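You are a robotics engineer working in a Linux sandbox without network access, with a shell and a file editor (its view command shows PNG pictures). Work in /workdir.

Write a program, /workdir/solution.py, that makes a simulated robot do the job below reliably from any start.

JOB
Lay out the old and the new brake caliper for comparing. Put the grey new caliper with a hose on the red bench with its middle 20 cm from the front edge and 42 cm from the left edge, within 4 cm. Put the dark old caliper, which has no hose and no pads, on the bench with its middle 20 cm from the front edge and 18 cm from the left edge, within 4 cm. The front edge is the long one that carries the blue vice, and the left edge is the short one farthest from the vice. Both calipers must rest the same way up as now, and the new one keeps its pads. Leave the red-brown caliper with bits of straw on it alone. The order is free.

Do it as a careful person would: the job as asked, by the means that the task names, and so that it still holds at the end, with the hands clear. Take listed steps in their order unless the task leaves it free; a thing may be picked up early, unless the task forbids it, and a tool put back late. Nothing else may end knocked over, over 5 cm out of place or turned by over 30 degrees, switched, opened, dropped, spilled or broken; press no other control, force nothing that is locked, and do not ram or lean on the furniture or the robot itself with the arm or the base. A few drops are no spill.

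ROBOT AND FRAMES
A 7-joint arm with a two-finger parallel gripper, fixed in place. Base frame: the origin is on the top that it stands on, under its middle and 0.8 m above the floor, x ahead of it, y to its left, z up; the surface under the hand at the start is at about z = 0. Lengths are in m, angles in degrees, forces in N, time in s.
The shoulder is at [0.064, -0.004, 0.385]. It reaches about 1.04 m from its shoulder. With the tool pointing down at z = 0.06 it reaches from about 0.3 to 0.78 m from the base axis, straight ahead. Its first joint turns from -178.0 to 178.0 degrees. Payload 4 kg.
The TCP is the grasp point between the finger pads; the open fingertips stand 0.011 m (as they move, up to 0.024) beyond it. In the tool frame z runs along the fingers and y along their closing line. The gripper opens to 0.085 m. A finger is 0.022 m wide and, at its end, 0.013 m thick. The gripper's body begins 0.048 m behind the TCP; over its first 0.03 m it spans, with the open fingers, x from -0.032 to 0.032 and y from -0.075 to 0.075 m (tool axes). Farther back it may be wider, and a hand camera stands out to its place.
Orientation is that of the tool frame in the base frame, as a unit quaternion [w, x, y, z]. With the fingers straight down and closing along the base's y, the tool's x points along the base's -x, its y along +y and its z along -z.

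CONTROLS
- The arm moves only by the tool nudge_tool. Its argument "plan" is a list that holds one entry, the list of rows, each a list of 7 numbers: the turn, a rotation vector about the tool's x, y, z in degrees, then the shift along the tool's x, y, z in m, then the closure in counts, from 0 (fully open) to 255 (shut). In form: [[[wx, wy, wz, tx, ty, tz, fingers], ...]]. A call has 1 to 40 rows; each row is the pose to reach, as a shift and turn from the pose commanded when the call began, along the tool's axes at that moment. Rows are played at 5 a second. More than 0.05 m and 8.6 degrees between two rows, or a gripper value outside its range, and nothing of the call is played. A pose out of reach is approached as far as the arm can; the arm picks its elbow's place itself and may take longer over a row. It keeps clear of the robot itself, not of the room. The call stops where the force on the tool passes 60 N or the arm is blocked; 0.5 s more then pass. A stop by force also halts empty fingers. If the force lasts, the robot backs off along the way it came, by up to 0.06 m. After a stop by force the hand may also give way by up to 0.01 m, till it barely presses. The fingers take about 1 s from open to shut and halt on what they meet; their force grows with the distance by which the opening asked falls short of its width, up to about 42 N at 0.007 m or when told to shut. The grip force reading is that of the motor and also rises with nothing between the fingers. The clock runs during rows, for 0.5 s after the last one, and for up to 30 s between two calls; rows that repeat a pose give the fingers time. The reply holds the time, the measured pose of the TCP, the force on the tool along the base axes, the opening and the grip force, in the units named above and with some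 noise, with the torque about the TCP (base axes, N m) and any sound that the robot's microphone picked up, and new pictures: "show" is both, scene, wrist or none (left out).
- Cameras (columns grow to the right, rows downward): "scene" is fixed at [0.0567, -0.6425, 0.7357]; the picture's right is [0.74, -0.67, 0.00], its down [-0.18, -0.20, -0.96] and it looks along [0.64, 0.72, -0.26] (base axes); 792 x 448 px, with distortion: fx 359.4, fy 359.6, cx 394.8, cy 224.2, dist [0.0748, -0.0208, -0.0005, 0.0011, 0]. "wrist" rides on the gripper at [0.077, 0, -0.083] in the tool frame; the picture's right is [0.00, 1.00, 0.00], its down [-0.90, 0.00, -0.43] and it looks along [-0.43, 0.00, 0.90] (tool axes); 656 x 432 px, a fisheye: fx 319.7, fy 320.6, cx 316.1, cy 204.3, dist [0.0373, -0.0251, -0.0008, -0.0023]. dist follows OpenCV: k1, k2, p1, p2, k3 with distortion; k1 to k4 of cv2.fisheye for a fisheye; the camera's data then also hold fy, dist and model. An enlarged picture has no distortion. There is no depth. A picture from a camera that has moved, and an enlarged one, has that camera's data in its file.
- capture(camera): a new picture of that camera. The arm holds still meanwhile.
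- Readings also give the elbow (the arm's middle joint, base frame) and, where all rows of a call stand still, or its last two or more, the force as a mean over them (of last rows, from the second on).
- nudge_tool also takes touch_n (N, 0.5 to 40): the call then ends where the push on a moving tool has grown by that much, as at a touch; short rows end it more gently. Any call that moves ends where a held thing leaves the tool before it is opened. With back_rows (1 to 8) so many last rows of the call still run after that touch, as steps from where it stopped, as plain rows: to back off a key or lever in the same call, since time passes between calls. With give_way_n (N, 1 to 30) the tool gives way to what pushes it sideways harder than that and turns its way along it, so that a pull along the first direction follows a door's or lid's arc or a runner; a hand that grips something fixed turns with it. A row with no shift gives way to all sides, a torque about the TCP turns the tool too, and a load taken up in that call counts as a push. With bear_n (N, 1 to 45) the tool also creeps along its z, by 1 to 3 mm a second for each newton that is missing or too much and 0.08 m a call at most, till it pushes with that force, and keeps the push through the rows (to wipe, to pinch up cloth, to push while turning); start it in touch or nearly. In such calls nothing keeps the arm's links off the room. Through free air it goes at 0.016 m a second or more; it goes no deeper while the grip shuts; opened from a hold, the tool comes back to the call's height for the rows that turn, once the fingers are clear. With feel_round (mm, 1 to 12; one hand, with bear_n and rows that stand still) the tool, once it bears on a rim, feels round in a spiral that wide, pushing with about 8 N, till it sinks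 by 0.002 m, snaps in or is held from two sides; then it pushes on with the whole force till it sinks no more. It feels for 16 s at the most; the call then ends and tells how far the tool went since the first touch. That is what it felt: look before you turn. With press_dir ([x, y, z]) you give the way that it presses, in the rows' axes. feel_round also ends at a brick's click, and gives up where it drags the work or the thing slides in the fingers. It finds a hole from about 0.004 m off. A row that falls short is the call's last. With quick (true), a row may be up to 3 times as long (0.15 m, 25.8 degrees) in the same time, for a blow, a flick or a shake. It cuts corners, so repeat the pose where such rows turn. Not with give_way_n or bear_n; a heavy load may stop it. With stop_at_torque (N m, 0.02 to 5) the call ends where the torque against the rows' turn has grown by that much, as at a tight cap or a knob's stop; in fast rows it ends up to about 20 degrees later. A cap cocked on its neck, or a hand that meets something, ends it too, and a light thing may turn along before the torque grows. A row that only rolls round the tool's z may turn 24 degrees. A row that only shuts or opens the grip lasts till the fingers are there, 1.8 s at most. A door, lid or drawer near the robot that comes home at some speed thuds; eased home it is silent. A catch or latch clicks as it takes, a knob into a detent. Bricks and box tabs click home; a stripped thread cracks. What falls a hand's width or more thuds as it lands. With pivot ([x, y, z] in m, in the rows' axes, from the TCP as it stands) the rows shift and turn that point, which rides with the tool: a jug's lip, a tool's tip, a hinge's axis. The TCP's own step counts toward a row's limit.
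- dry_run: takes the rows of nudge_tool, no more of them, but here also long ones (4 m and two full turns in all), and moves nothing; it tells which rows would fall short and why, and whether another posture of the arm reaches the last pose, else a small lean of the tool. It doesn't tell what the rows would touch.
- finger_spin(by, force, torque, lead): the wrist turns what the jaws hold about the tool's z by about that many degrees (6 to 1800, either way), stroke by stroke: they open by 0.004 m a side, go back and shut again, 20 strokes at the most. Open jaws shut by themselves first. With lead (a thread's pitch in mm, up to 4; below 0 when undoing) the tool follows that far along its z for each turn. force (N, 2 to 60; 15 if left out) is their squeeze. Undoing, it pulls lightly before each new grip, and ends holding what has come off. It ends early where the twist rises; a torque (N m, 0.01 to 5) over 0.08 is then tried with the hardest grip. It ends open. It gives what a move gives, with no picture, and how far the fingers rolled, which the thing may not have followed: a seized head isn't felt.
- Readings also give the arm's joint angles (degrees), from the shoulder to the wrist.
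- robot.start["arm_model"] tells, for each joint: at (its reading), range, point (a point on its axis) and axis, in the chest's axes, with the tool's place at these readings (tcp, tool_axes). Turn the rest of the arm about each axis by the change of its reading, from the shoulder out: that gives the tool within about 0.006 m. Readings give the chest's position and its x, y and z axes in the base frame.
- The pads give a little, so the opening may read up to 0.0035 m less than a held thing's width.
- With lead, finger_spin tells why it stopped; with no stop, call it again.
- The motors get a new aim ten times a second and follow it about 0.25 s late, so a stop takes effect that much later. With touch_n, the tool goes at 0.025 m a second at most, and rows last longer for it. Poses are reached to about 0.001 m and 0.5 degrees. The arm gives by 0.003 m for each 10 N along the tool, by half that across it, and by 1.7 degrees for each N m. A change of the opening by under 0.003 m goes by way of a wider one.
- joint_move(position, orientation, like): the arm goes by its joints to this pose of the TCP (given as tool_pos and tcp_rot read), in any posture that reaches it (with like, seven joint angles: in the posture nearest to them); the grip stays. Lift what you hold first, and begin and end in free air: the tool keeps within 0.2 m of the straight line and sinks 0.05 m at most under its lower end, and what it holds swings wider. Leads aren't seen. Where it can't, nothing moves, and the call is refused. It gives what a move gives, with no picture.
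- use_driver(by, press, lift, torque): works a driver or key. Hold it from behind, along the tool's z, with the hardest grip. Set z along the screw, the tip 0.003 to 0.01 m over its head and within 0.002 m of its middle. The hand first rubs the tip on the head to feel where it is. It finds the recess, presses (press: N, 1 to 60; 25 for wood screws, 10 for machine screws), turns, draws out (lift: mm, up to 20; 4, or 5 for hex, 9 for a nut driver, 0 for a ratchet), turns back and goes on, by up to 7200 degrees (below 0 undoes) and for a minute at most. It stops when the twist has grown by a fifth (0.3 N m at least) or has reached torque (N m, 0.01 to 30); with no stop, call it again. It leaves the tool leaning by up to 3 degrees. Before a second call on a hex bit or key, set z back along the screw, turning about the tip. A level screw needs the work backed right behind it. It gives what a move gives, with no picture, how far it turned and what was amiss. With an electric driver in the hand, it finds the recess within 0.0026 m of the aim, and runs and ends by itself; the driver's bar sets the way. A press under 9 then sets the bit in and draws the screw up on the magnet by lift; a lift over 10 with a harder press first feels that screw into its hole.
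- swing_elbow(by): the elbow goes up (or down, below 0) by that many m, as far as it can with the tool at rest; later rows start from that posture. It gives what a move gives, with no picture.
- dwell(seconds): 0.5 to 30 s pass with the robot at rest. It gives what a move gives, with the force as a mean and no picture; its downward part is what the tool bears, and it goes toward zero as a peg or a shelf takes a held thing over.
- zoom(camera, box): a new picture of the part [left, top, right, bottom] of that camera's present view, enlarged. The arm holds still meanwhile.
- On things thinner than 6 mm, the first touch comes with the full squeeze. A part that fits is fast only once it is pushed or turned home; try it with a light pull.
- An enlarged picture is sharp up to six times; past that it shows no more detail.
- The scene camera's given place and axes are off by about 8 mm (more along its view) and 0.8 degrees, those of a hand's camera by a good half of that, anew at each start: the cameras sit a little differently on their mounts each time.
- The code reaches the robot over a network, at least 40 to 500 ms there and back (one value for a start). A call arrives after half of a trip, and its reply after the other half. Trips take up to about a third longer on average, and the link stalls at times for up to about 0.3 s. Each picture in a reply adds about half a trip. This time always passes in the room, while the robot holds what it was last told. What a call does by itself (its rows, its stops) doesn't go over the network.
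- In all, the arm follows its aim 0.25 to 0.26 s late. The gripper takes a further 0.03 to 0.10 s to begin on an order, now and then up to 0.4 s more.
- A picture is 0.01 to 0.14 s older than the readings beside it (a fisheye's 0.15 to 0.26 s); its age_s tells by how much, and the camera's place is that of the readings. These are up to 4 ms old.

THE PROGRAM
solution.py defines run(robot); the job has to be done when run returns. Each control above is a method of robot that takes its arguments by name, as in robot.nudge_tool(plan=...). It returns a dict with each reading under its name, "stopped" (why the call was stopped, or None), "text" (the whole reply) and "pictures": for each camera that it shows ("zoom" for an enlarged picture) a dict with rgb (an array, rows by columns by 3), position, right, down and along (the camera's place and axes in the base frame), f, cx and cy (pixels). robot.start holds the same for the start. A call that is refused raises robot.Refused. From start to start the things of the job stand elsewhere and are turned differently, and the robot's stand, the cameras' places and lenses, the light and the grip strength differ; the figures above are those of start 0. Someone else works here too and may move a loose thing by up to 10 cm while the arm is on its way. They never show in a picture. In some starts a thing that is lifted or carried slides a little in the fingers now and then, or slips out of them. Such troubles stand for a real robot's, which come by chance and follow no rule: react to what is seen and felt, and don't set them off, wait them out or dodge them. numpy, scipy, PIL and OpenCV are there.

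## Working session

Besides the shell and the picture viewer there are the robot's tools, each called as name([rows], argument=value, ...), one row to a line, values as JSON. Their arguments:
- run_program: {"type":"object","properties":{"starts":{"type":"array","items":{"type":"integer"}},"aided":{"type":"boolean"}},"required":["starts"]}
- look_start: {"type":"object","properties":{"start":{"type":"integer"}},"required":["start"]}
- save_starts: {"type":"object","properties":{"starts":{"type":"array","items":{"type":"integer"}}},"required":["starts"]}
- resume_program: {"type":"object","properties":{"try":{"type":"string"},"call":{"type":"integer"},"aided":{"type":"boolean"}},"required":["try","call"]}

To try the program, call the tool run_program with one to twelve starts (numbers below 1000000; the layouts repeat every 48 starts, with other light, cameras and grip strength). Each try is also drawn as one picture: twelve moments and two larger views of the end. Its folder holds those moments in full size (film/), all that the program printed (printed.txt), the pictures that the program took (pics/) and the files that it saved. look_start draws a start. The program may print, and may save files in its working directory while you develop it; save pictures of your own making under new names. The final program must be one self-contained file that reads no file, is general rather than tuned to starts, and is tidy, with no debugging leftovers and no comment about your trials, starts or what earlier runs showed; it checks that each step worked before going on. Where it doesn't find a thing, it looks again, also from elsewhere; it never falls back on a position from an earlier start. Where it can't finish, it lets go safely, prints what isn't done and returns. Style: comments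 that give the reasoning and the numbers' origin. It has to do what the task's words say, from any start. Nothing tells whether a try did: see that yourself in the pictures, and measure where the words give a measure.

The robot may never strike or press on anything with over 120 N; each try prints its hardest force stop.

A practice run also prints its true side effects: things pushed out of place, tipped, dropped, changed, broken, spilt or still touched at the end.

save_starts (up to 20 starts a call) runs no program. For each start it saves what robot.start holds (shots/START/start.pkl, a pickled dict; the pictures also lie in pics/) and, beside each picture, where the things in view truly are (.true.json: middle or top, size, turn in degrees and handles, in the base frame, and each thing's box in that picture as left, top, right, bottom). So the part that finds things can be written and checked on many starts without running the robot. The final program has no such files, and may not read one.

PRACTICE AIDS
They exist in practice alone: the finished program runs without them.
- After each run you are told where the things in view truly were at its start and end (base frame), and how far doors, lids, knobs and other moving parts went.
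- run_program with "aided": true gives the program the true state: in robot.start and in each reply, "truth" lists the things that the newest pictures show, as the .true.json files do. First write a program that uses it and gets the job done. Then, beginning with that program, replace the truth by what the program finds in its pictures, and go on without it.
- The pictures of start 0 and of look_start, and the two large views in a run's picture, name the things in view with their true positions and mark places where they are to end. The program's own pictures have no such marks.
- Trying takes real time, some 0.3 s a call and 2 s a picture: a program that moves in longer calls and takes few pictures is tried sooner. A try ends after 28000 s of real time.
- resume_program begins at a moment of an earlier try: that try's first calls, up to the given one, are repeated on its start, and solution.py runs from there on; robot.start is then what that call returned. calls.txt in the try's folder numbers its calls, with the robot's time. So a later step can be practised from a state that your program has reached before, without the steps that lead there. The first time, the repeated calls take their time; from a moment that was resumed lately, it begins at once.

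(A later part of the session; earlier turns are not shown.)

```bash
cd /workdir && ls dev && wc -l dev/*.py && cat dev/build.sh && cat dev/a_see.py
```

```text
a_see.py
b_plan.py
build.sh
c_job.py
ds.py
elev.py
exp1.py
exp2.py
exp3.py
exp4.py
exp5.py
exp6.py
exp7.py
exp8.py
lib0.py
mont.py
mounts.pkl
ortho.py
p1.py
plot.py
sol.py
t1.py
t10.py
t11.py
t2.py
t3.py
t4.py
t5.py
t6.py
t7.py
t8.py
t9.py
tab.py
tab2.py
z_debug.py
   358 dev/a_see.py
    93 dev/b_plan.py
   300 dev/c_job.py
    11 dev/ds.py
    23 dev/elev.py
    19 dev/exp1.py
    20 dev/exp2.py
    15 dev/exp3.py
    27 dev/exp4.py
    19 dev/exp5.py
    18 dev/exp6.py
    41 dev/exp7.py
    41 dev/exp8.py
    82 dev/lib0.py
    14 dev/mont.py
    18 dev/ortho.py
    25 dev/p1.py
    31 dev/plot.py
   751 dev/sol.py
    14 dev/t1.py
     8 dev/t10.py
    10 dev/t11.py
    20 dev/t2.py
    22 dev/t3.py
    21 dev/t4.py
    36 dev/t5.py
    17 dev/t6.py
    22 dev/t7.py
    13 dev/t8.py
    15 dev/t9.py
    12 dev/tab.py
    12 dev/tab2.py
    58 dev/z_debug.py
  2186 total
#!/bin/sh
cd /workdir; cat dev/a_see.py dev/b_plan.py dev/c_job.py > dev/sol.py
if [ "$1" = debug ]; then cat dev/sol.py dev/z_debug.py > solution.py; else cp dev/sol.py solution.py; fi
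python3 -c "import ast;ast.parse(open('/workdir/solution.py').read())"
from itertools import combinations

import cv2
import numpy as np
from scipy.optimize import least_squares
from scipy.spatial.transform import Rotation

# ---------------------------------------------------------------- the job
# Where the middles are to end, as (from the front edge, from the left edge).
GOALS = {"old": (0.20, 0.18), "new": (0.20, 0.42)}
TOLERANCE = 0.04
ROUNDS = 10
GOOD_ENOUGH = 0.015  # leaves over half of the tolerance for errors in seeing the edges

# ---------------------------------------------------------------- the caliper
# Sizes are measured on enlarged pictures of the parts.  A caliper's frame has its
# origin on the bench under its middle, y from the claw to the piston housing, and z up.
# An edge is (x0, y0, x1, y1, lowest z, highest z) on the side x > 0; the other side is
# its mirror image.  Outlines run anticlockwise, so the bench shows to their right.
BODY_OUTLINE = [
    (0.000, -0.079, 0.022, -0.079, 0.008, 0.020),  # claw, between its prongs
    (0.033, -0.085, 0.050, -0.085, 0.022, 0.044),  # prong
    (0.063, -0.072, 0.073, -0.072, 0.033, 0.041),  # ear
    (0.061, -0.052, 0.061, -0.022, 0.014, 0.018),  # bridge
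    (0.063, -0.002, 0.063, 0.050, 0.031, 0.039),   # guide sleeve
    (0.057, 0.056, 0.041, 0.056, 0.034, 0.040),    # its end
]
BODY_LINES = [
    (0.000, 0.015, 0.012, 0.015, 0.072, 0.072),    # step from the collar to the housing
    (0.018, 0.015, 0.028, 0.015, 0.064, 0.064),
]
BARE_OUTLINE = [
    (0.073, -0.063, 0.064, -0.063, 0.036, 0.041),  # inner face of the ear
    (0.061, -0.020, 0.061, -0.010, 0.014, 0.018),  # bridge, where a pad would cover it
]
BARE_LINES = [
    (0.000, -0.019, 0.018, -0.019, 0.057, 0.057),  # piston
    (0.032, -0.063, 0.054, -0.063, 0.054, 0.054),  # inner face of the prong
]
PAD_OUTLINE = [
    (0.066, -0.016, 0.080, -0.016, 0.040, 0.049),  # tips of the backing plates
    (0.080, -0.011, 0.068, -0.011, 0.044, 0.052),
    (0.080, -0.057, 0.064, -0.057, 0.044, 0.052),
]
PAD_LINES = [
    (0.000, -0.028, 0.036, -0.028, 0.066, 0.066),  # the linings' edges at the gap for the disc
    (0.000, -0.045, 0.036, -0.045, 0.066, 0.066),
]
HOUSING_TOP = np.array([(x, y, 0.066) for x in (-0.012, 0, 0.012) for y in (0.0, 0.008, 0.024, 0.032)])
LINING_TOPS = np.array([(x, y, 0.066) for x in (-0.03, -0.015, 0, 0.015, 0.03) for y in (-0.022, -0.053)])

# ---------------------------------------------------------------- the hand
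WIDE_OPEN = 0.0853
SURVEY, HOVER, LOW = 0.44, 0.33, 0.12  # heights of the TCP; LOW has the fingertips 3 cm over a caliper
SEAT = 0.032        # y at which the 22 mm wide fingers stand 5 mm behind the collar
SLEEVES = 0.063     # height of the TCP with the fingertips on the sleeves
BEARING = 16        # N on the sleeves that keep the fingers from riding up the housing
REACH = (0.29, 0.76)  # from the base axis, with the tool pointing down
MAX_TWIST = 140     # the last joint ends at 175 degrees

# ---------------------------------------------------------------- colours
# Redness is (R - G) / (R + G).  The bench reads 0.25 to 0.5, in shade too; grey iron
# reads under 0.1, and the red-brown caliper lies between the two.
BENCH_RED = 0.2


class Trouble(Exception):
    """A step did not work out."""


def wrap(angle):
    return (angle + 180) % 360 - 180


def unit(angle):
    return np.array([np.cos(np.radians(angle)), np.sin(np.radians(angle))])


def bearing(point):
    return np.degrees(np.arctan2(point[..., 1], point[..., 0]))


def twist_at(point, yaw):
    """The angle of the last joint with the hand at that point and yaw, and the elbow upright."""
    return wrap(180 - bearing(point) + yaw)


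def place(poses, local):
    """Points of a caliper's frame in the base frame, for poses (..., [x, y, yaw])."""
    x, y, yaw = np.moveaxis(np.asarray(poses, float)[..., None], -2, 0)
    cos, sin = np.cos(np.radians(yaw)), np.sin(np.radians(yaw))
    a, b, z = np.asarray(local, float).T
    return np.stack([x + cos * a - sin * b, y + sin * a + cos * b, z + 0 * x], -1)


def flat_grid(centre, half, cell, z=0.0):
    """A level square of points; columns run along x and rows along y."""
    steps = np.arange(-round(half / cell), round(half / cell) + 1) * cell
    x, y = np.meshgrid(centre[0] + steps, centre[1] + steps)
    return np.stack([x, y, np.full_like(x, z)], -1)


class View:
    """A picture of the hand's camera, in which points of the base frame can be looked up."""

    def __init__(self, picture, tool_axes, mount):
        self.lens, self.tool_axes = picture, tool_axes
        self.remount(mount)
        self.fisheye = picture.get("model") == "fisheye"
        red, green, blue = cv2.split(cv2.GaussianBlur(picture["rgb"].astype(np.float32), (0, 0), 0.7))
        # The constants keep the grain of dark parts from passing for colour or for edges.
        self.redness = (red - green) / (red + green + 12)
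        self.blueness = (blue - red) / (blue + red + 12)
        self.light = np.log(red + green + blue + 30)

    def remount(self, mount):
        """Correct the camera's given place by a shift and a turn (6 numbers, tool axes)."""
        self.position = self.lens["position"] + self.tool_axes @ mount[:3]
        given = np.array([self.lens["right"], self.lens["down"], self.lens["along"]], float)
        self.axes = Rotation.from_rotvec(self.tool_axes @ mount[3:]).apply(given)

    def pixels(self, points):
        x, y, z = np.moveaxis((points - self.position) @ self.axes.T, -1, 0)
        if self.fisheye:
            aside = np.hypot(x, y) + 1e-9
            angle = np.arctan2(aside, z)
            scale = angle * np.polyval([*self.lens["dist"][::-1], 1], np.minimum(angle, 1.2) ** 2) / aside
        else:
            scale = 1 / np.maximum(z, 1e-3)
        f = self.lens["f"]
        return self.lens["cx"] + f * x * scale, self.lens["cy"] + self.lens.get("fy", f) * y * scale

    def sample(self, points, *images):
        """Values of the images at the points, and whether the picture shows these."""
        u, v = self.pixels(points)
        rows, columns = self.light.shape
        shown = (u >= 1) & (u <= columns - 2) & (v >= 1) & (v <= rows - 2)
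        if self.fisheye:
            # The lens's circle ends about 1 rad off its axis.  From 0.11 rad below the
            # axis the fingers are in the way, but for the gap between them.
            across, down = (u - self.lens["cx"]) / self.lens["f"], (v - self.lens["cy"]) / self.lens["f"]
            shown &= (np.hypot(across, down) < 1.0) & ((down < 0.11) | ((abs(across) < 0.22) & (down < 0.55)))
        u, v = (np.atleast_2d(a).astype(np.float32) for a in (u, v))
        values = [cv2.remap(image, u, v, cv2.INTER_LINEAR).reshape(shown.shape) for image in images]
        return (*values, shown)


def bare_bench(views, points):
    """Where some view sees red bench behind the points: nothing can be there."""
    free = np.zeros(points.shape[:-1], bool)
    for view in views:
        redness, shown = view.sample(points, view.redness)
        free |= shown & (redness > BENCH_RED)
    return free


def calibrate(views, centre):
    """How the camera really sits on the hand (see View.remount).

    The mottled paint of the bench must lie at the same place in all views.  These need
    different turns of the hand and different places, else the camera's height stays open."""
    cell, window = 0.002, 31
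    grid = flat_grid(centre, 0.45, cell)
    spread = np.array([0.005, 0.005, 0.01, 0.008, 0.008, 0.008])  # the mount's stated error
    mount = np.zeros(6)
    for _ in range(2):  # the second pass matches pictures that already nearly agree
        maps = []
        for view in views:
            view.remount(mount)
            redness, shown = view.sample(grid, view.redness)
            steep = np.linalg.norm(grid[..., :2] - view.position[:2], axis=-1) < view.position[2]
            bare = cv2.erode(np.uint8(shown & steep & (redness > BENCH_RED)), np.ones((5, 5)))
            shade = cv2.GaussianBlur(redness * bare, (0, 0), 8) / (cv2.GaussianBlur(np.float32(bare), (0, 0), 8) + 1e-3)
            paint = np.uint8(np.clip(128 + 1500 * cv2.GaussianBlur(bare * (redness - shade), (0, 0), 1), 0, 255))
            maps.append((view, paint, cv2.erode(bare, np.ones((window, window)))[::16, ::16]))
        matches = []
        for (one, paint, clear), (other, other_paint, other_clear) in combinations(maps, 2):
            spots = np.float32(np.argwhere(clear & other_clear)[:, ::-1] * 16)
            if len(spots):
                found = cv2.calcOpticalFlowPyrLK(paint, other_paint, spots, None, winSize=(window, window), maxLevel=2)[0]
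                for view, cells in ((one, spots), (other, found)):
                    points = grid[0, 0] + np.c_[cells * cell, np.zeros(len(cells))]
                    matches.append((view, (points - view.position) @ view.axes.T))

        def mismatch(trial):
            hits = []
            for view, rays in matches:
                view.remount(trial * spread)
                rays = rays @ view.axes
                hits.append(view.position[:2] - rays[:, :2] * view.position[2] / rays[:, 2:])
            gaps = [(a - b).ravel() / 0.001 for a, b in zip(hits[::2], hits[1::2])]
            return np.concatenate([*gaps, trial])

        mount = least_squares(mismatch, mount / spread, loss="cauchy").x * spread
    for view in views:
        view.remount(mount)
    return mount


class Shape:
    """Points along the edges of a caliper, each with its outward normal."""

    def __init__(self, outline, lines, spacing=0.005):
        rows = []
        for index, (x0, y0, x1, y1, low, high) in enumerate(outline + lines):
            length = np.hypot(x1 - x0, y1 - y0)
            for part in np.linspace(0, 1, round(length / spacing) + 1):
                for side in (1, -1):
                    rows.append((side * (x0 + part * (x1 - x0)), y0 + part * (y1 - y0), low, high,
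                                 side * (y1 - y0) / length, (x0 - x1) / length, 0, index < len(outline)))
        rows = np.array(rows)
        self.points, self.high, self.normals, self.on_outline = rows[:, :3], rows[:, 3], rows[:, 4:7], rows[:, 7] > 0

    def match(self, views, poses, probe):
        """From 0 to 1: how much of the shape shows at each pose, felt `probe` to either side."""
        low = place(poses, self.points)
        normals = place(poses * [0, 0, 1], self.normals)
        total = count = 0
        for view in views:
            # A face turned to the camera ends at its lower edge, one turned away at its upper.
            points = low.copy()
            points[..., 2] = np.where((normals * (view.position - low)).sum(-1) > 0, low[..., 2], self.high)
            (red_in, light_in, shown), (red_out, light_out, _) = (
                view.sample(points + side * probe * normals, view.redness, view.light) for side in (-1, 1))
            # Half of the usual contrast counts as a whole edge, so no single edge can lead.
            outline = np.clip((red_out - red_in) / 0.15, -0.5, 1)
            line = np.minimum(abs(light_out - light_in) / 0.3, 1)
            total = total + shown * np.where(self.on_outline, outline, line * (red_in + red_out < 2 * BENCH_RED))
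            count = count + shown
        return (total / np.maximum(count, 1)).mean(-1)

    def fit(self, views, pose, probes):
        """Climb to the best pose nearby, with ever finer probes.  Returns it and its match."""
        steps = np.stack(np.meshgrid(*[np.linspace(-1, 1, 5)] * 3), -1).reshape(-1, 3)
        pose = np.array(pose, float)
        for probe in probes:
            for _ in range(3):
                # A turn of probe / 0.08 rad shifts the outermost edges by one probe.
                poses = pose + steps * [probe, probe, np.degrees(probe / 0.08)]
                scores = self.match(views, poses, probe)
                weights = np.exp((scores - scores.max()) / 0.02)  # the middle of a flat peak
                pose = weights @ poses / weights.sum()
        return pose, self.match(views, pose[None], probes[-1])[0]


SHAPES = {
    "old": Shape(BODY_OUTLINE + BARE_OUTLINE, BODY_LINES + BARE_LINES),
    "new": Shape(BODY_OUTLINE + PAD_OUTLINE, BODY_LINES + PAD_LINES),
}


def disc(radius):
    return cv2.getStructuringElement(cv2.MORPH_ELLIPSE, (2 * radius + 1, 2 * radius + 1))


PLATE_TIPS = Shape(PAD_OUTLINE[:2], [])


def identify(views, pose):
    """Which caliper lies at the pose: "old", "new" or "red-brown"."""
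    def redness(part):
        samples = [view.sample(place(pose, part), view.redness) for view in views]
        values = np.concatenate([value[shown] for value, shown in samples])
        return np.median(values) if len(values) else np.nan

    if PLATE_TIPS.match(views, pose[None], 0.003)[0] < 0.35:  # about 0.8 with pads, 0 without
        return "old"
    # Against its own pads, which cancels the camera's colour cast, the grey housing is
    # redder by about 0.05 and the red-brown one by about 0.15.
    return "new" if redness(HOUSING_TOP) - redness(LINING_TOPS) < 0.10 else "red-brown"


def search(views, bench, kind, centre, radius):
    """Poses near the centre at which a caliper of that kind shows, the best first."""
    grid = flat_grid(centre, radius, 0.01, z=0.03)
    free = bare_bench(views, grid)
    shown = np.any([view.sample(grid)[0] for view in views], axis=0)
    # A caliper is solid for 3 cm round its middle, and has bench beside it within 10 cm.
    likely = cv2.erode(np.uint8(shown & ~free), disc(3)) & cv2.dilate(np.uint8(free), disc(10))
    spots = grid[(likely > 0) & bench.holds(grid)][:, :2]
    if not len(spots):
        return []
    yaws = np.arange(-180, 180, 15)
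    scores = np.array([SHAPES[kind].match(views, np.c_[spots, np.full(len(spots), yaw)], 0.008) for yaw in yaws])
    fits = []
    for _ in range(8):
        turn, spot = np.unravel_index(scores.argmax(), scores.shape)
        fits.append(SHAPES[kind].fit(views, [*spots[spot], yaws[turn]], (0.006, 0.003)))
        near = np.linalg.norm(spots - spots[spot], axis=1) < 0.04
        scores[np.ix_(abs(wrap(yaws - yaws[turn])) <= 30, near)] = -1
    fits.sort(key=lambda fit: -fit[1])
    return [pose for pose, score in fits if score > 0.35 and identify(views, pose) == kind]


class Bench:
    """The rectangle round the red top, as far as the views show it."""

    def __init__(self, views):
        cell = 0.005
        grid = flat_grid((0, 0), 1.4, cell)
        # Opening drops cords and other thin red things; the top is the largest patch left.
        red = cv2.morphologyEx(np.uint8(bare_bench(views, grid)), cv2.MORPH_OPEN, disc(2))
        _, labels, stats, _ = cv2.connectedComponentsWithStats(red)
        areas = stats[1:, cv2.CC_STAT_AREA] * cell ** 2
        if not len(areas) or areas.max() < 0.2:
            raise Trouble("the red bench is not in view")
        top = np.uint8(labels == 1 + areas.argmax())
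        # Only the outer rim within reach gives the angle: the rest borders on what hides the top.
        hull = cv2.fillConvexPoly(np.zeros_like(top), cv2.convexHull(cv2.findNonZero(top)), 1)
        rim = grid[(top > cv2.erode(top, disc(1))) & (hull > cv2.erode(hull, disc(3)))][:, :2]
        rim = rim[np.linalg.norm(rim, axis=1) < 0.9]

        def straightness(angle):
            # Seen along a straight edge, the rim's points pile up.
            piles = [np.histogram(rim @ unit(angle + side), np.arange(-2, 2, cell))[0] for side in (0, 90)]
            return sum((np.convolve(pile, [1, 2, 1]) ** 2).sum() for pile in piles)

        angle = max(np.arange(0, 90, 0.2), key=straightness)
        self.outward = np.array([unit(angle + side) for side in (0, 90, 180, 270)])
        # An edge lies where the top is still 15 cm broad: a stray patch is narrower.
        self.edges = np.zeros(4)
        for side, outward in enumerate(self.outward):
            offsets = np.sort(grid[top > 0][:, :2] @ outward)[::-1]
            many = round(0.15 * 0.02 / cell ** 2)
            self.edges[side] = offsets[np.argmax(offsets[:-many] - offsets[many:] < 0.02)]
        first_long = int(self.edges[0] + self.edges[2] > self.edges[1] + self.edges[3])
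        self.long_sides, self.short_sides = [first_long, first_long + 2], [1 - first_long, 3 - first_long]

    def inside(self, points):
        """How far the points lie inside each of the four edges."""
        return self.edges - points[..., :2] @ self.outward.T

    def holds(self, points):
        return (self.inside(points) > 0).all(-1)

    def find_vice(self, view):
        """The largest patch of strong blue that stands at a long edge, or None."""
        cell = 0.01
        grid = flat_grid((0, 0), 1.6, cell, z=0.08)  # about the middle of a vice's height
        blueness, shown = view.sample(grid, view.blueness)
        inside = self.inside(grid)
        at_edge = (abs(inside[..., self.long_sides]).min(-1) < 0.2) & (inside.min(-1) > -0.3)
        # Blue paint reads over 0.4, steel and blue-grey under 0.3.  Opening drops thin
        # things such as clamps and shelf posts.
        blue = cv2.morphologyEx(np.uint8(shown & at_edge & (blueness > 0.35)), cv2.MORPH_OPEN, disc(2))
        _, labels, stats, _ = cv2.connectedComponentsWithStats(blue)
        areas = stats[1:, cv2.CC_STAT_AREA] * cell ** 2
        self.debug = np.sort(areas)[::-1][:3]
        if not len(areas) or areas.max() < 0.008:
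            return None
        return grid[labels == 1 + areas.argmax()][:, :2].mean(0)

    def goals(self, vice):
        """Front is the long edge at the vice, left the short edge farthest from it."""
        inside = self.inside(vice)
        sides = [min(self.long_sides, key=lambda side: abs(inside[side])),
                 max(self.short_sides, key=lambda side: inside[side])]
        return {kind: (self.edges[sides] - margins) @ self.outward[sides] for kind, margins in GOALS.items()}
```

```bash
cd /workdir && cat dev/b_plan.py dev/c_job.py dev/z_debug.py
```

```text
# ---------------------------------------------------------------- the way over the bench
def chain(corners):
    """Points about 15 mm apart along a line through the (x, y) corners."""
    legs = [np.linspace(a, b, int(np.ceil(np.linalg.norm(np.subtract(b, a)) / 0.015)) + 1)
            for a, b in zip(corners, corners[1:])]
    return np.pad(np.concatenate(legs), ((0, 0), (0, 1)))


# What must keep clear, in the caliper's frame: its body on the bench, and 10 to 16 cm
# above the bench the stiff hose, the knuckles of the hand and the hand's camera.
FLANK = [(0.052, -0.088), (0.083, -0.064), (0.083, -0.010), (0.063, 0.057), (0.025, 0.087)]
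BODY = chain(FLANK + [(-x, y) for x, y in FLANK[::-1]] + FLANK[:1])
HOSE = chain([(0.0, 0.09), (-0.04, 0.135), (-0.135, 0.165)])
KNUCKLES = np.concatenate([chain([(x, SEAT - 0.03), (x, SEAT + 0.03)]) for x in (-0.068, 0.068)])
# The hand's yaw is the caliper's plus `side`: +90 has the camera over the claw, -90 behind.
CAMERA = {side: chain([(-0.04, SEAT - 0.11 * np.sign(side)), (0.04, SEAT - 0.11 * np.sign(side))]) for side in (90, -90)}


class Clearance:
    """Distance to the nearest thing at some heights; below 0 inside it.

    All that no view shows to be empty counts as a thing, but for the caliper itself."""

    CELL = 0.004

    def __init__(self, views, centre, heights, own, margin):
        grid = flat_grid(centre, 0.6, self.CELL)
        self.corner = grid[0, 0, :2]
        itself = np.zeros(grid.shape[:2], np.uint8)
        cv2.fillConvexPoly(itself, cv2.convexHull(np.int32(self.cells(own).round())), 1)
        free = cv2.dilate(itself, disc(round(margin / self.CELL)))
        free |= np.all([bare_bench(views, grid + [0, 0, z]) for z in heights], axis=0)
        outside, inside = (cv2.distanceTransform(mask, cv2.DIST_L2, 5) for mask in (free, 1 - free))
        self.distance = (outside - inside) * self.CELL

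    def cells(self, points):
        return np.float32((points[..., :2] - self.corner) / self.CELL)

    def at(self, points):
        cells = self.cells(points).reshape(-1, points.shape[-2], 2)
        return cv2.remap(self.distance, cells, None, cv2.INTER_LINEAR).reshape(points.shape[:-1])


def swept(poses):
    """How far the caliper's rim moves from each pose to the next."""
    steps = np.diff(poses, axis=-2)
    return np.linalg.norm(steps[..., :2], axis=-1) + 0.08 * np.radians(abs(steps[..., 2]))


def plan_route(views, kind, start, goal):
    """Poses along which to slide the caliper to the goal, and the side for the hand."""
    hose = HOSE if kind == "new" else HOSE[:0]
    centre = (start[:2] + goal) / 2
    low = Clearance(views, centre, (0.01,), place(start, BODY), 0.006)
    high = Clearance(views, centre, (0.10, 0.13, 0.16), place(start, np.vstack([BODY, hose])), 0.02)
    # Each route has four straight legs; these weights spread 49 poses over its five corners.
    spread = np.array([np.interp(np.linspace(0, 4, 49), range(5), corner) for corner in np.eye(5)]).T

    def cost(corners, side):
        poses = spread @ corners
        raised = np.vstack([KNUCKLES, CAMERA[side], hose])
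        # Nearness costs e times more with every 12 mm, so the route keeps to the middle of a gap.
        nearness = sum(np.exp(-np.maximum(layer.at(place(poses, points)), floor) / 0.012).sum(-1)
                       for layer, points, floor in ((low, BODY, -0.02), (high, raised, 0.0)))
        hand = place(poses, [(0, SEAT, 0)])[..., 0, :2]
        twist = twist_at(hand[:, 0], start[2] + side)[:, None] + poses[..., 2] - start[2] - (
            bearing(hand) - bearing(hand[:, :1]))
        radius = np.linalg.norm(hand, axis=-1)
        strain = np.maximum(abs(twist) - MAX_TWIST, 0) / 5 + abs(radius - np.clip(radius, *REACH)) / 0.002
        return (swept(poses) * (1 + (nearness + strain)[:, 1:])).sum(-1) + 0.05 * (nearness + strain)[:, [0, -1]].sum(-1)

    options = []
    for side in (90, -90):
        # Draw routes at random, and draw again round the best tenth.
        random = np.random.default_rng(0)
        corners = np.linspace(start, [*goal, start[2]], 5)
        scatter = np.array([(0, 0, 0), *[(0.05, 0.05, 15)] * 3, (0, 0, 15)])
        for _ in range(30):
            routes = corners + scatter * random.normal(size=(300, 5, 3))
            best = routes[np.argsort(cost(routes, side))[:30]]
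            corners, scatter = best.mean(0), 0.6 * best.std(0) + 0.4 * scatter
        # From behind, the camera sees less of the caliper, and would be close over a hose.
        handicap = 0 if side > 0 else 5.0 if kind == "new" else 0.2
        options.append((cost(corners[None], side)[0] + handicap, side, corners))
    _, side, corners = min(options, key=lambda option: option[0])
    along = np.r_[0, np.cumsum(swept(corners))]
    stations = np.linspace(0, along[-1], int(along[-1] / 0.008) + 2)
    route = np.stack([np.interp(stations, along, column) for column in corners.T], -1)
    if low.at(place(route, BODY)).min() < -0.015:  # more than a blur or a blind spot explains
        raise Trouble(f"there is no clear way to slide the {kind} caliper to its place")
    return route, side


# ---------------------------------------------------------------- the arm
def tool_axes(yaw, lift=0.0):
    """Fingers down, the camera looking toward `yaw`; `lift` raises its gaze."""
    turn, tip = (Rotation.from_euler(axis, angle, degrees=True).as_matrix() for axis, angle in (("z", yaw), ("y", -lift)))
    return turn @ np.diag([-1.0, 1.0, -1.0]) @ tip


class Arm:
    """Turns poses in the base frame into the rows of nudge_tool."""

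    def __init__(self, robot):
        self.robot, self.reading, self.opening = robot, robot.start, WIDE_OPEN
        self.aim_here()

    @property
    def position(self):
        return np.array(self.reading["tool_pos"], float)

    @property
    def axes(self):
        return Rotation.from_quat(np.roll(self.reading["tcp_rot"], -1)).as_matrix()

    @property
    def yaw(self):
        return bearing(self.axes[:, 1]) - 90

    @property
    def twist(self):
        joint = self.reading["joint angles"][6]
        return joint + wrap(twist_at(self.position, self.yaw) - joint)

    def aim_here(self):
        """Rows count from the commanded pose, which in free air is the measured one."""
        self.aim, self.aim_axes = self.position, self.axes

    def play(self, poses, step=0.04, turn=8.0, **options):
        """Pass through the (position, axes) poses.  False if the robot stopped on the way."""
        path = [(self.aim, self.aim_axes)]
        for target, axes in poses:
            origin, origin_axes = path[-1]
            spin = Rotation.from_matrix(origin_axes.T @ axes).as_rotvec()
            count = int(max(np.linalg.norm(target - origin) / step, np.degrees(np.linalg.norm(spin)) / turn)) + 1
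            path += [(origin + part * (target - origin), origin_axes @ Rotation.from_rotvec(part * spin).as_matrix())
                     for part in np.arange(1, count + 1) / count]
        fingers = round(255 * (1 - self.opening / WIDE_OPEN))
        for first in range(1, len(path), 20):  # 20 rows stay under half a turn
            piece = path[first:first + 20]
            rows = [[*Rotation.from_matrix(self.aim_axes.T @ axes).as_rotvec(degrees=True).tolist(),
                     *(self.aim_axes.T @ (position - self.aim)).tolist(), fingers] for position, axes in piece]
            self.reading = self.robot.nudge_tool(plan=[rows], **options)
            if self.reading["stopped"]:
                self.aim_here()
                return False
            self.aim, self.aim_axes = piece[-1]
        return True

    def move(self, target, axes=None, via=()):
        """Go through free air, and make sure of having arrived."""
        pose = (np.array(target, float), tool_axes(self.yaw) if axes is None else axes)
        for _ in range(2):
            # The repeated pose lets the arm, which follows 0.25 s late, come to rest.
            self.play([*via, pose, pose])
            self.aim_here()
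            off = np.linalg.norm(self.position - pose[0])
            if off < 0.004:
                return
            if off > 0.03:
                break
            via = ()
        raise Trouble(f"the hand did not get to {pose[0].round(2).tolist()}: {self.reading['stopped']}")

    def travel(self, target, yaw, lift=0.0):
        """Swing round the base, turning the wrist the way that keeps it off its limit."""
        here, gaze = self.position, unit(self.yaw)
        begin = [np.hypot(*here[:2]), bearing(here), here[2], self.twist, np.degrees(np.arcsin(self.axes[:2, 2] @ gaze))]
        end = [np.hypot(*target[:2]), bearing(target), target[2], twist_at(target, yaw), lift]
        change = np.subtract(end, begin)
        count = int(max(abs(change[1]) / 3, (abs(change[1] + change[3]) + abs(change[4])) / 7.5)) + 1
        via = [(np.array([*radius * unit(angle), z]), tool_axes(angle - 180 + twist, tip))
               for radius, angle, z, twist, tip in np.linspace(begin, end, count + 1)[1:-1]]
        self.move(target, tool_axes(yaw, lift), via)


# ---------------------------------------------------------------- the work
def above(spot, height=HOVER):
    """The point over a spot, or the nearest that the arm reaches at such a height."""
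    spot = np.asarray(spot)[:2]
    radius = np.linalg.norm(spot)
    return np.array([*spot * np.clip(radius, 0.33, 0.68) / radius, height])


class Job:
    def __init__(self, robot):
        self.robot, self.arm = robot, Arm(robot)
        self.mount = np.zeros(6)
        self.bench = self.goals = self.overview = None
        self.last_seen = {}
        self.way_up = None  # where the hand rises again, while it is down at a caliper
        self.misses = dict.fromkeys(GOALS, np.inf)

    # ---- looking
    def look(self):
        return View(self.robot.capture(camera="wrist")["pictures"]["wrist"], self.arm.axes, self.mount)

    def look_round(self, point, twists=(-90, 90)):
        """Views from one point.  The fingers hide one side, so the wrist turns between them."""
        views = []
        for twist in sorted(twists, reverse=bool(self.arm.twist > 0)):
            self.arm.travel(point, bearing(point) - 180 + twist)
            views.append(self.look())
        return views

    def confirm(self, view, kind, pose):
        """The exact pose from an enlarged part of the present view; None if it is not that caliper."""
        middle = np.array([*pose[:2], 0.04])
        half = view.lens["f"] * 0.15 / np.linalg.norm(middle - view.position)
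        last = np.array(view.light.shape[::-1]) - 1
        box = [int(value) for side in (-half, half) for value in np.clip(np.add(view.pixels(middle), side), 0, last)]
        close = [View(self.robot.zoom(camera="wrist", box=box)["pictures"]["zoom"], self.arm.axes, self.mount)]
        pose, score = SHAPES[kind].fit(close, pose, (0.004, 0.002))
        # A caliper that lies upright and in plain view matches by about 0.9, clutter by under 0.5.
        return pose if score > 0.65 and identify(close, pose) == kind else None

    def find_bench(self):
        self.arm.move([*self.arm.position[:2], SURVEY])
        home = bearing(self.arm.position)
        views = []
        for offset in (0, 60, -60, 120, -120):
            if abs(home + offset) > 170:
                continue
            views += self.look_round(np.array([*0.43 * unit(home + offset), SURVEY]), (-135, -45, 45, 135))
            try:
                self.bench = Bench(views)
                return views
            except Trouble:
                pass
        raise Trouble("the red bench was not found")

    def find_vice(self, views):
        """Look along the bench, first toward the end that has not come into view."""
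        back = max(self.bench.long_sides, key=lambda side: self.bench.edges[side])
        ends = sorted(self.bench.short_sides, key=lambda side: self.bench.edges[side])
        across, alongs = self.bench.outward[back], self.bench.outward[ends]
        for along in alongs:
            # From well out over the bench the robot's own column does not hide the far corners.
            for angle in (50, 75, 30):
                spot = 0.5 * unit(angle) @ [-alongs[0], across]
                self.arm.travel(np.array([*spot, SURVEY]), bearing(along - 0.12 * across), lift=28)
                views.append(self.look())
                vice = Bench(views).find_vice(views[-1])
                if vice is not None:
                    return vice
        raise Trouble("the blue vice was not found, so the bench's edges cannot be named")

    def survey(self):
        """Find the bench and the two places on it.  Returns views from over these."""
        views = self.find_bench()
        vice = self.find_vice(views)
        self.goals = Bench(views).goals(vice)
        over_goals = self.look_over_goals()
        self.overview = views + over_goals
        self.mount = calibrate(self.overview, (views[0].position + over_goals[0].position) / 2)
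        self.bench = Bench(self.overview)
        self.goals = self.bench.goals(vice)
        return over_goals

    def look_over_goals(self):
        return self.look_round(above((self.goals["old"] + self.goals["new"]) / 2, HOVER + 0.03))

    def measure_misses(self, view):
        """How far each caliper lies from its place; infinite if it is not near there."""
        for kind, goal in self.goals.items():
            self.misses[kind] = np.inf
            for guess in search([view], self.bench, kind, goal, 0.1)[:1]:
                pose = self.confirm(view, kind, guess)
                if pose is not None:
                    self.last_seen[kind], self.misses[kind] = pose[:2], np.linalg.norm(pose[:2] - goal)

    def places_to_look(self, kind):
        if kind in self.last_seen:
            yield self.last_seen[kind]
        for pose in search(self.overview, self.bench, kind, (0, 0), 0.85)[:3]:
            yield pose[:2]
        for angle in range(-165, 166, 15):  # failing that, all of the bench within reach
            spot = (0.62 if angle % 2 else 0.42) * unit(angle)
            if self.bench.holds(spot):
                yield spot

    def locate(self, kind):
        """The caliper's pose as seen just now from straight above, and the views from there."""
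        for spot in self.places_to_look(kind):
            for _ in range(3):
                views = self.look_round(above(spot))
                # It may have been moved by 10 cm, even between the two views: the later one leads.
                guesses = search(views[1:], self.bench, kind, spot, 0.2) or search(views[:1], self.bench, kind, spot, 0.2)
                if not guesses:
                    break
                pose = self.confirm(views[1], kind, guesses[0]) if np.linalg.norm(guesses[0][:2] - spot) < 0.04 else None
                if pose is not None:
                    self.last_seen[kind] = pose[:2]
                    return pose, views
                spot = guesses[0][:2]
        raise Trouble(f"the {kind} caliper was not found")

    # ---- handling
    def take_hold(self, kind, pose, side):
        """Stand the fingertips on the guide sleeves and close them on the housing."""
        arm = self.arm
        arm.travel(above(pose), pose[2] + side)
        arm.opening, self.way_up = 0.076, pose[:2]  # 5 mm of play on each side of the housing
        arm.move([*pose[:2], LOW])
        seen, score = SHAPES[kind].fit([self.look()], pose, (0.008, 0.004, 0.002))
        if score < 0.45 or np.linalg.norm(seen[:2] - pose[:2]) > 0.007 or abs(seen[2] - pose[2]) > 5:
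            raise Trouble(f"the {kind} caliper is no longer where it was seen")
        axes = tool_axes(seen[2] + side)
        over, under = place(seen, [(0, SEAT, 0.09), (0, SEAT, SLEEVES - 0.012)])
        arm.move(over, axes)
        if arm.play([(under, axes)], step=0.01, touch_n=6) or abs(arm.position[2] - SLEEVES) > 0.006:
            raise Trouble(f"the fingertips did not come down on the {kind} caliper's sleeves")
        # A light squeeze only: a hard one drives the fingers up off the round housing.
        arm.opening = 0.056
        arm.play([(arm.aim - [0, 0, 0.007], axes)] * 6)
        self.check_hold(kind)

    def check_hold(self, kind):
        """Just over the sleeves the housing is 0.06 wide."""
        if not (0.0565 < self.arm.reading["width"] < 0.066 and -0.004 < self.arm.position[2] - SLEEVES < 0.011):
            raise Trouble(f"the fingers have no hold on the {kind} caliper")

    def slide(self, kind, route, side):
        arm = self.arm
        hand = place(route, [(0, SEAT, 0)])[:, 0, :2]
        for first in range(0, len(route), 10):
            # Keep the fingers bearing on the sleeves; the arm gives 0.3 mm for each newton.
            z = arm.aim[2] + np.clip(0.0002 * (arm.reading["ft_force"][2] - BEARING), -0.002, 0.002)
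            poses = [(np.array([*point, z]), tool_axes(yaw + side))
                     for point, yaw in zip(hand[first:first + 10], route[first:first + 10, 2])]
            arrived = arm.play(poses, touch_n=25)  # sliding itself takes up to 15 N
            self.last_seen[kind] = self.way_up = arm.position[:2] - SEAT * unit(arm.yaw - side + 90)
            if not arrived:
                raise Trouble(f"sliding the {kind} caliper stopped: {arm.reading['stopped']}")
            self.check_hold(kind)
        # Under the load the arm trails its aim by about a centimetre: aim on by what is missing.
        for _ in range(3):
            missing = hand[-1] - arm.position[:2]
            if not 0.003 < np.linalg.norm(missing) < 0.025:
                break
            arm.play([(arm.aim + [*missing, 0], arm.aim_axes)] * 2, step=0.005, touch_n=25)

    def let_go(self):
        """Release whatever is in the fingers and rise the way the hand came down."""
        arm = self.arm
        if self.way_up is not None:
            # First take the sideways load off, or the arm springs on as the fingers open.
            arm.play([(np.array([*arm.position[:2], arm.aim[2]]), arm.aim_axes)] * 2)
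            arm.opening = 0.076
            arm.play([(arm.position, arm.aim_axes)] * 4)
            arm.move([*arm.position[:2], max(arm.position[2], LOW - 0.02)])
            arm.move(above(self.way_up), via=[(np.array([*self.way_up, max(arm.position[2], LOW)]), arm.aim_axes)])
        arm.opening, self.way_up = WIDE_OPEN, None

    def bring(self, kind, views):
        pose, close_views = self.locate(kind)
        route, side = plan_route(views + close_views, kind, pose, self.goals[kind])
        try:
            self.take_hold(kind, pose, side)
            self.slide(kind, route, side)
        finally:
            self.let_go()

    def work(self):
        """Bring one caliper at a time, until one last look shows both in their places."""
        views = self.survey()
        order = list(GOALS)
        for rounds_left in range(ROUNDS, -1, -1):
            self.measure_misses(views[-1])
            waiting = [kind for kind in order if self.misses[kind] > GOOD_ENOUGH]
            if not waiting or not rounds_left:
                return
            try:
                self.bring(waiting[0], views)
            except (Trouble, self.robot.Refused) as trouble:
                print(f"Looking again: {trouble}.")
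                order.sort(key=lambda kind: kind == waiting[0])  # the other one may be in the way
            views = self.look_over_goals()


def run(robot):
    job = Job(robot)
    try:
        job.work()
    except (Trouble, robot.Refused) as trouble:
        print(f"Stopped: {trouble}.")
    for kind, miss in job.misses.items():
        if miss < TOLERANCE:
            print(f"The {kind} caliper lies upright {miss * 1000:.0f} mm from its place.")
        else:
            print(f"Not done: the {kind} caliper is not in its place.")


# ===== practice only: log truth and keep the pictures =====
import pickle, time
_real_run = run
_NAMES = {'new': 'grey-brown brake caliper', 'old': 'old dirty brake caliper'}
class _Spy:
    def __init__(s, robot):
        s.r = robot; s.start = robot.start; s.Refused = robot.Refused; s.seen = {}; s.last = robot.start; s.log = []; s.held = None; s.note(robot.start)
    def note(s, rep):
        if 'tool_pos' in rep: s.last = rep
        for t in rep.get('truth', []):
            k = t['name']
            if 'size' in t and 'centre' in t and 'pad' not in k:
                if k in s.seen and k != s.held and np.linalg.norm(np.subtract(s.seen[k]['centre'], t['centre'])) > .004:
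                    print('  MOVED t', s.last['time'], k[:14], np.round(1e3 * np.subtract(t['centre'], s.seen[k]['centre'])).tolist(), wrap(t['yaw'] - s.seen[k]['yaw']), t['tilt'])
                if k == s.held: s.held = None
                s.seen[k] = t
    def __getattr__(s, name):
        def call(**kw):
            rep = getattr(s.r, name)(**kw); s.note(rep)
            if rep.get('stopped') and 'as much as' not in rep['stopped']: print('  STOP', rep['stopped'][:90])
            return rep
        return call
    def err(s, kind, pose):
        t = s.seen.get(_NAMES[kind])
        return None if t is None else [*np.round(1e3 * (pose[:2] - t['centre'][:2])).tolist(), round(float(wrap(pose[2] - t['yaw'])))]
def run(robot):
    spy = _Spy(robot); g = globals(); keep = []
    pack = lambda vs: [(v.lens, v.tool_axes) for v in vs]
    def after(obj, name, fn):
        real = obj[name] if isinstance(obj, dict) else getattr(obj, name)
        def w(*a, **k):
            t0 = time.process_time(); r = real(*a, **k); fn(r, *a, dt=time.process_time() - t0); return r
        obj.__setitem__(name, w) if isinstance(obj, dict) else setattr(obj, name, w)
    J = {}
    def on_survey(r, job, dt):
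        J['job'] = job; t = spy.seen.get(_NAMES['new'])
        keep.append(dict(what='survey', views=pack(job.overview), mount=job.mount, goals=job.goals, truth=dict(spy.seen)))
        if t:
            rot = round((t['yaw'] + 110.4) / 45) * 45; c, s_ = unit(rot); R = np.array([[c, -s_], [s_, c]]); o = np.array(t['centre'][:2]) - R @ [.4545, .534]
            J['loc'] = lambda p: np.round(R.T @ (p[:2] - o), 3).tolist(); J['rot'] = rot
            print('t', spy.last['time'], 'rot', rot, 'views', len(job.overview), 'goals', [J['loc'](v) for v in job.goals.values()], 'mount', np.round(job.mount[:3] * 1e3).tolist())
    after(Job, 'survey', on_survey)
    after(Job, 'locate', lambda r, job, kind, dt: print('t', spy.last['time'], kind, 'located err', spy.err(kind, r[0])))
    def on_plan(r, views, kind, start, goal, dt):
        keep.append(dict(what='plan', views=pack(views), mount=J['job'].mount, kind=kind, start=start, goal=goal, route=r[0], side=r[1], truth=dict(spy.seen)))
        print('  route side', r[1], 'n', len(r[0]), 'turn', np.round(r[0][:, 2] - start[2])[::max(1, len(r[0]) // 4)].tolist(), '%.0fs' % dt)
    after(g, 'plan_route', on_plan)
    def state(tag):
        l = spy.last; print('  ', tag, 'z', l['tool_pos'][2], 'w', l['width'], 'F', np.round(l['ft_force']).tolist(), 'j3,7', l['joint angles'][2], l['joint angles'][6])
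    def on_hold(r, job, kind, *a, dt): spy.held = _NAMES[kind]; state('hold')
    after(Job, 'take_hold', on_hold)
    after(Job, 'slide', lambda r, *a, dt: state('slid'))
    try: _real_run(spy)
    finally:
        if 'loc' in J: print('t', spy.last['time'], 'true ends', [J['loc'](np.array(spy.seen[n]['centre'])) for n in _NAMES.values()])
        pickle.dump(keep, open('keep.pkl', 'wb'))
```

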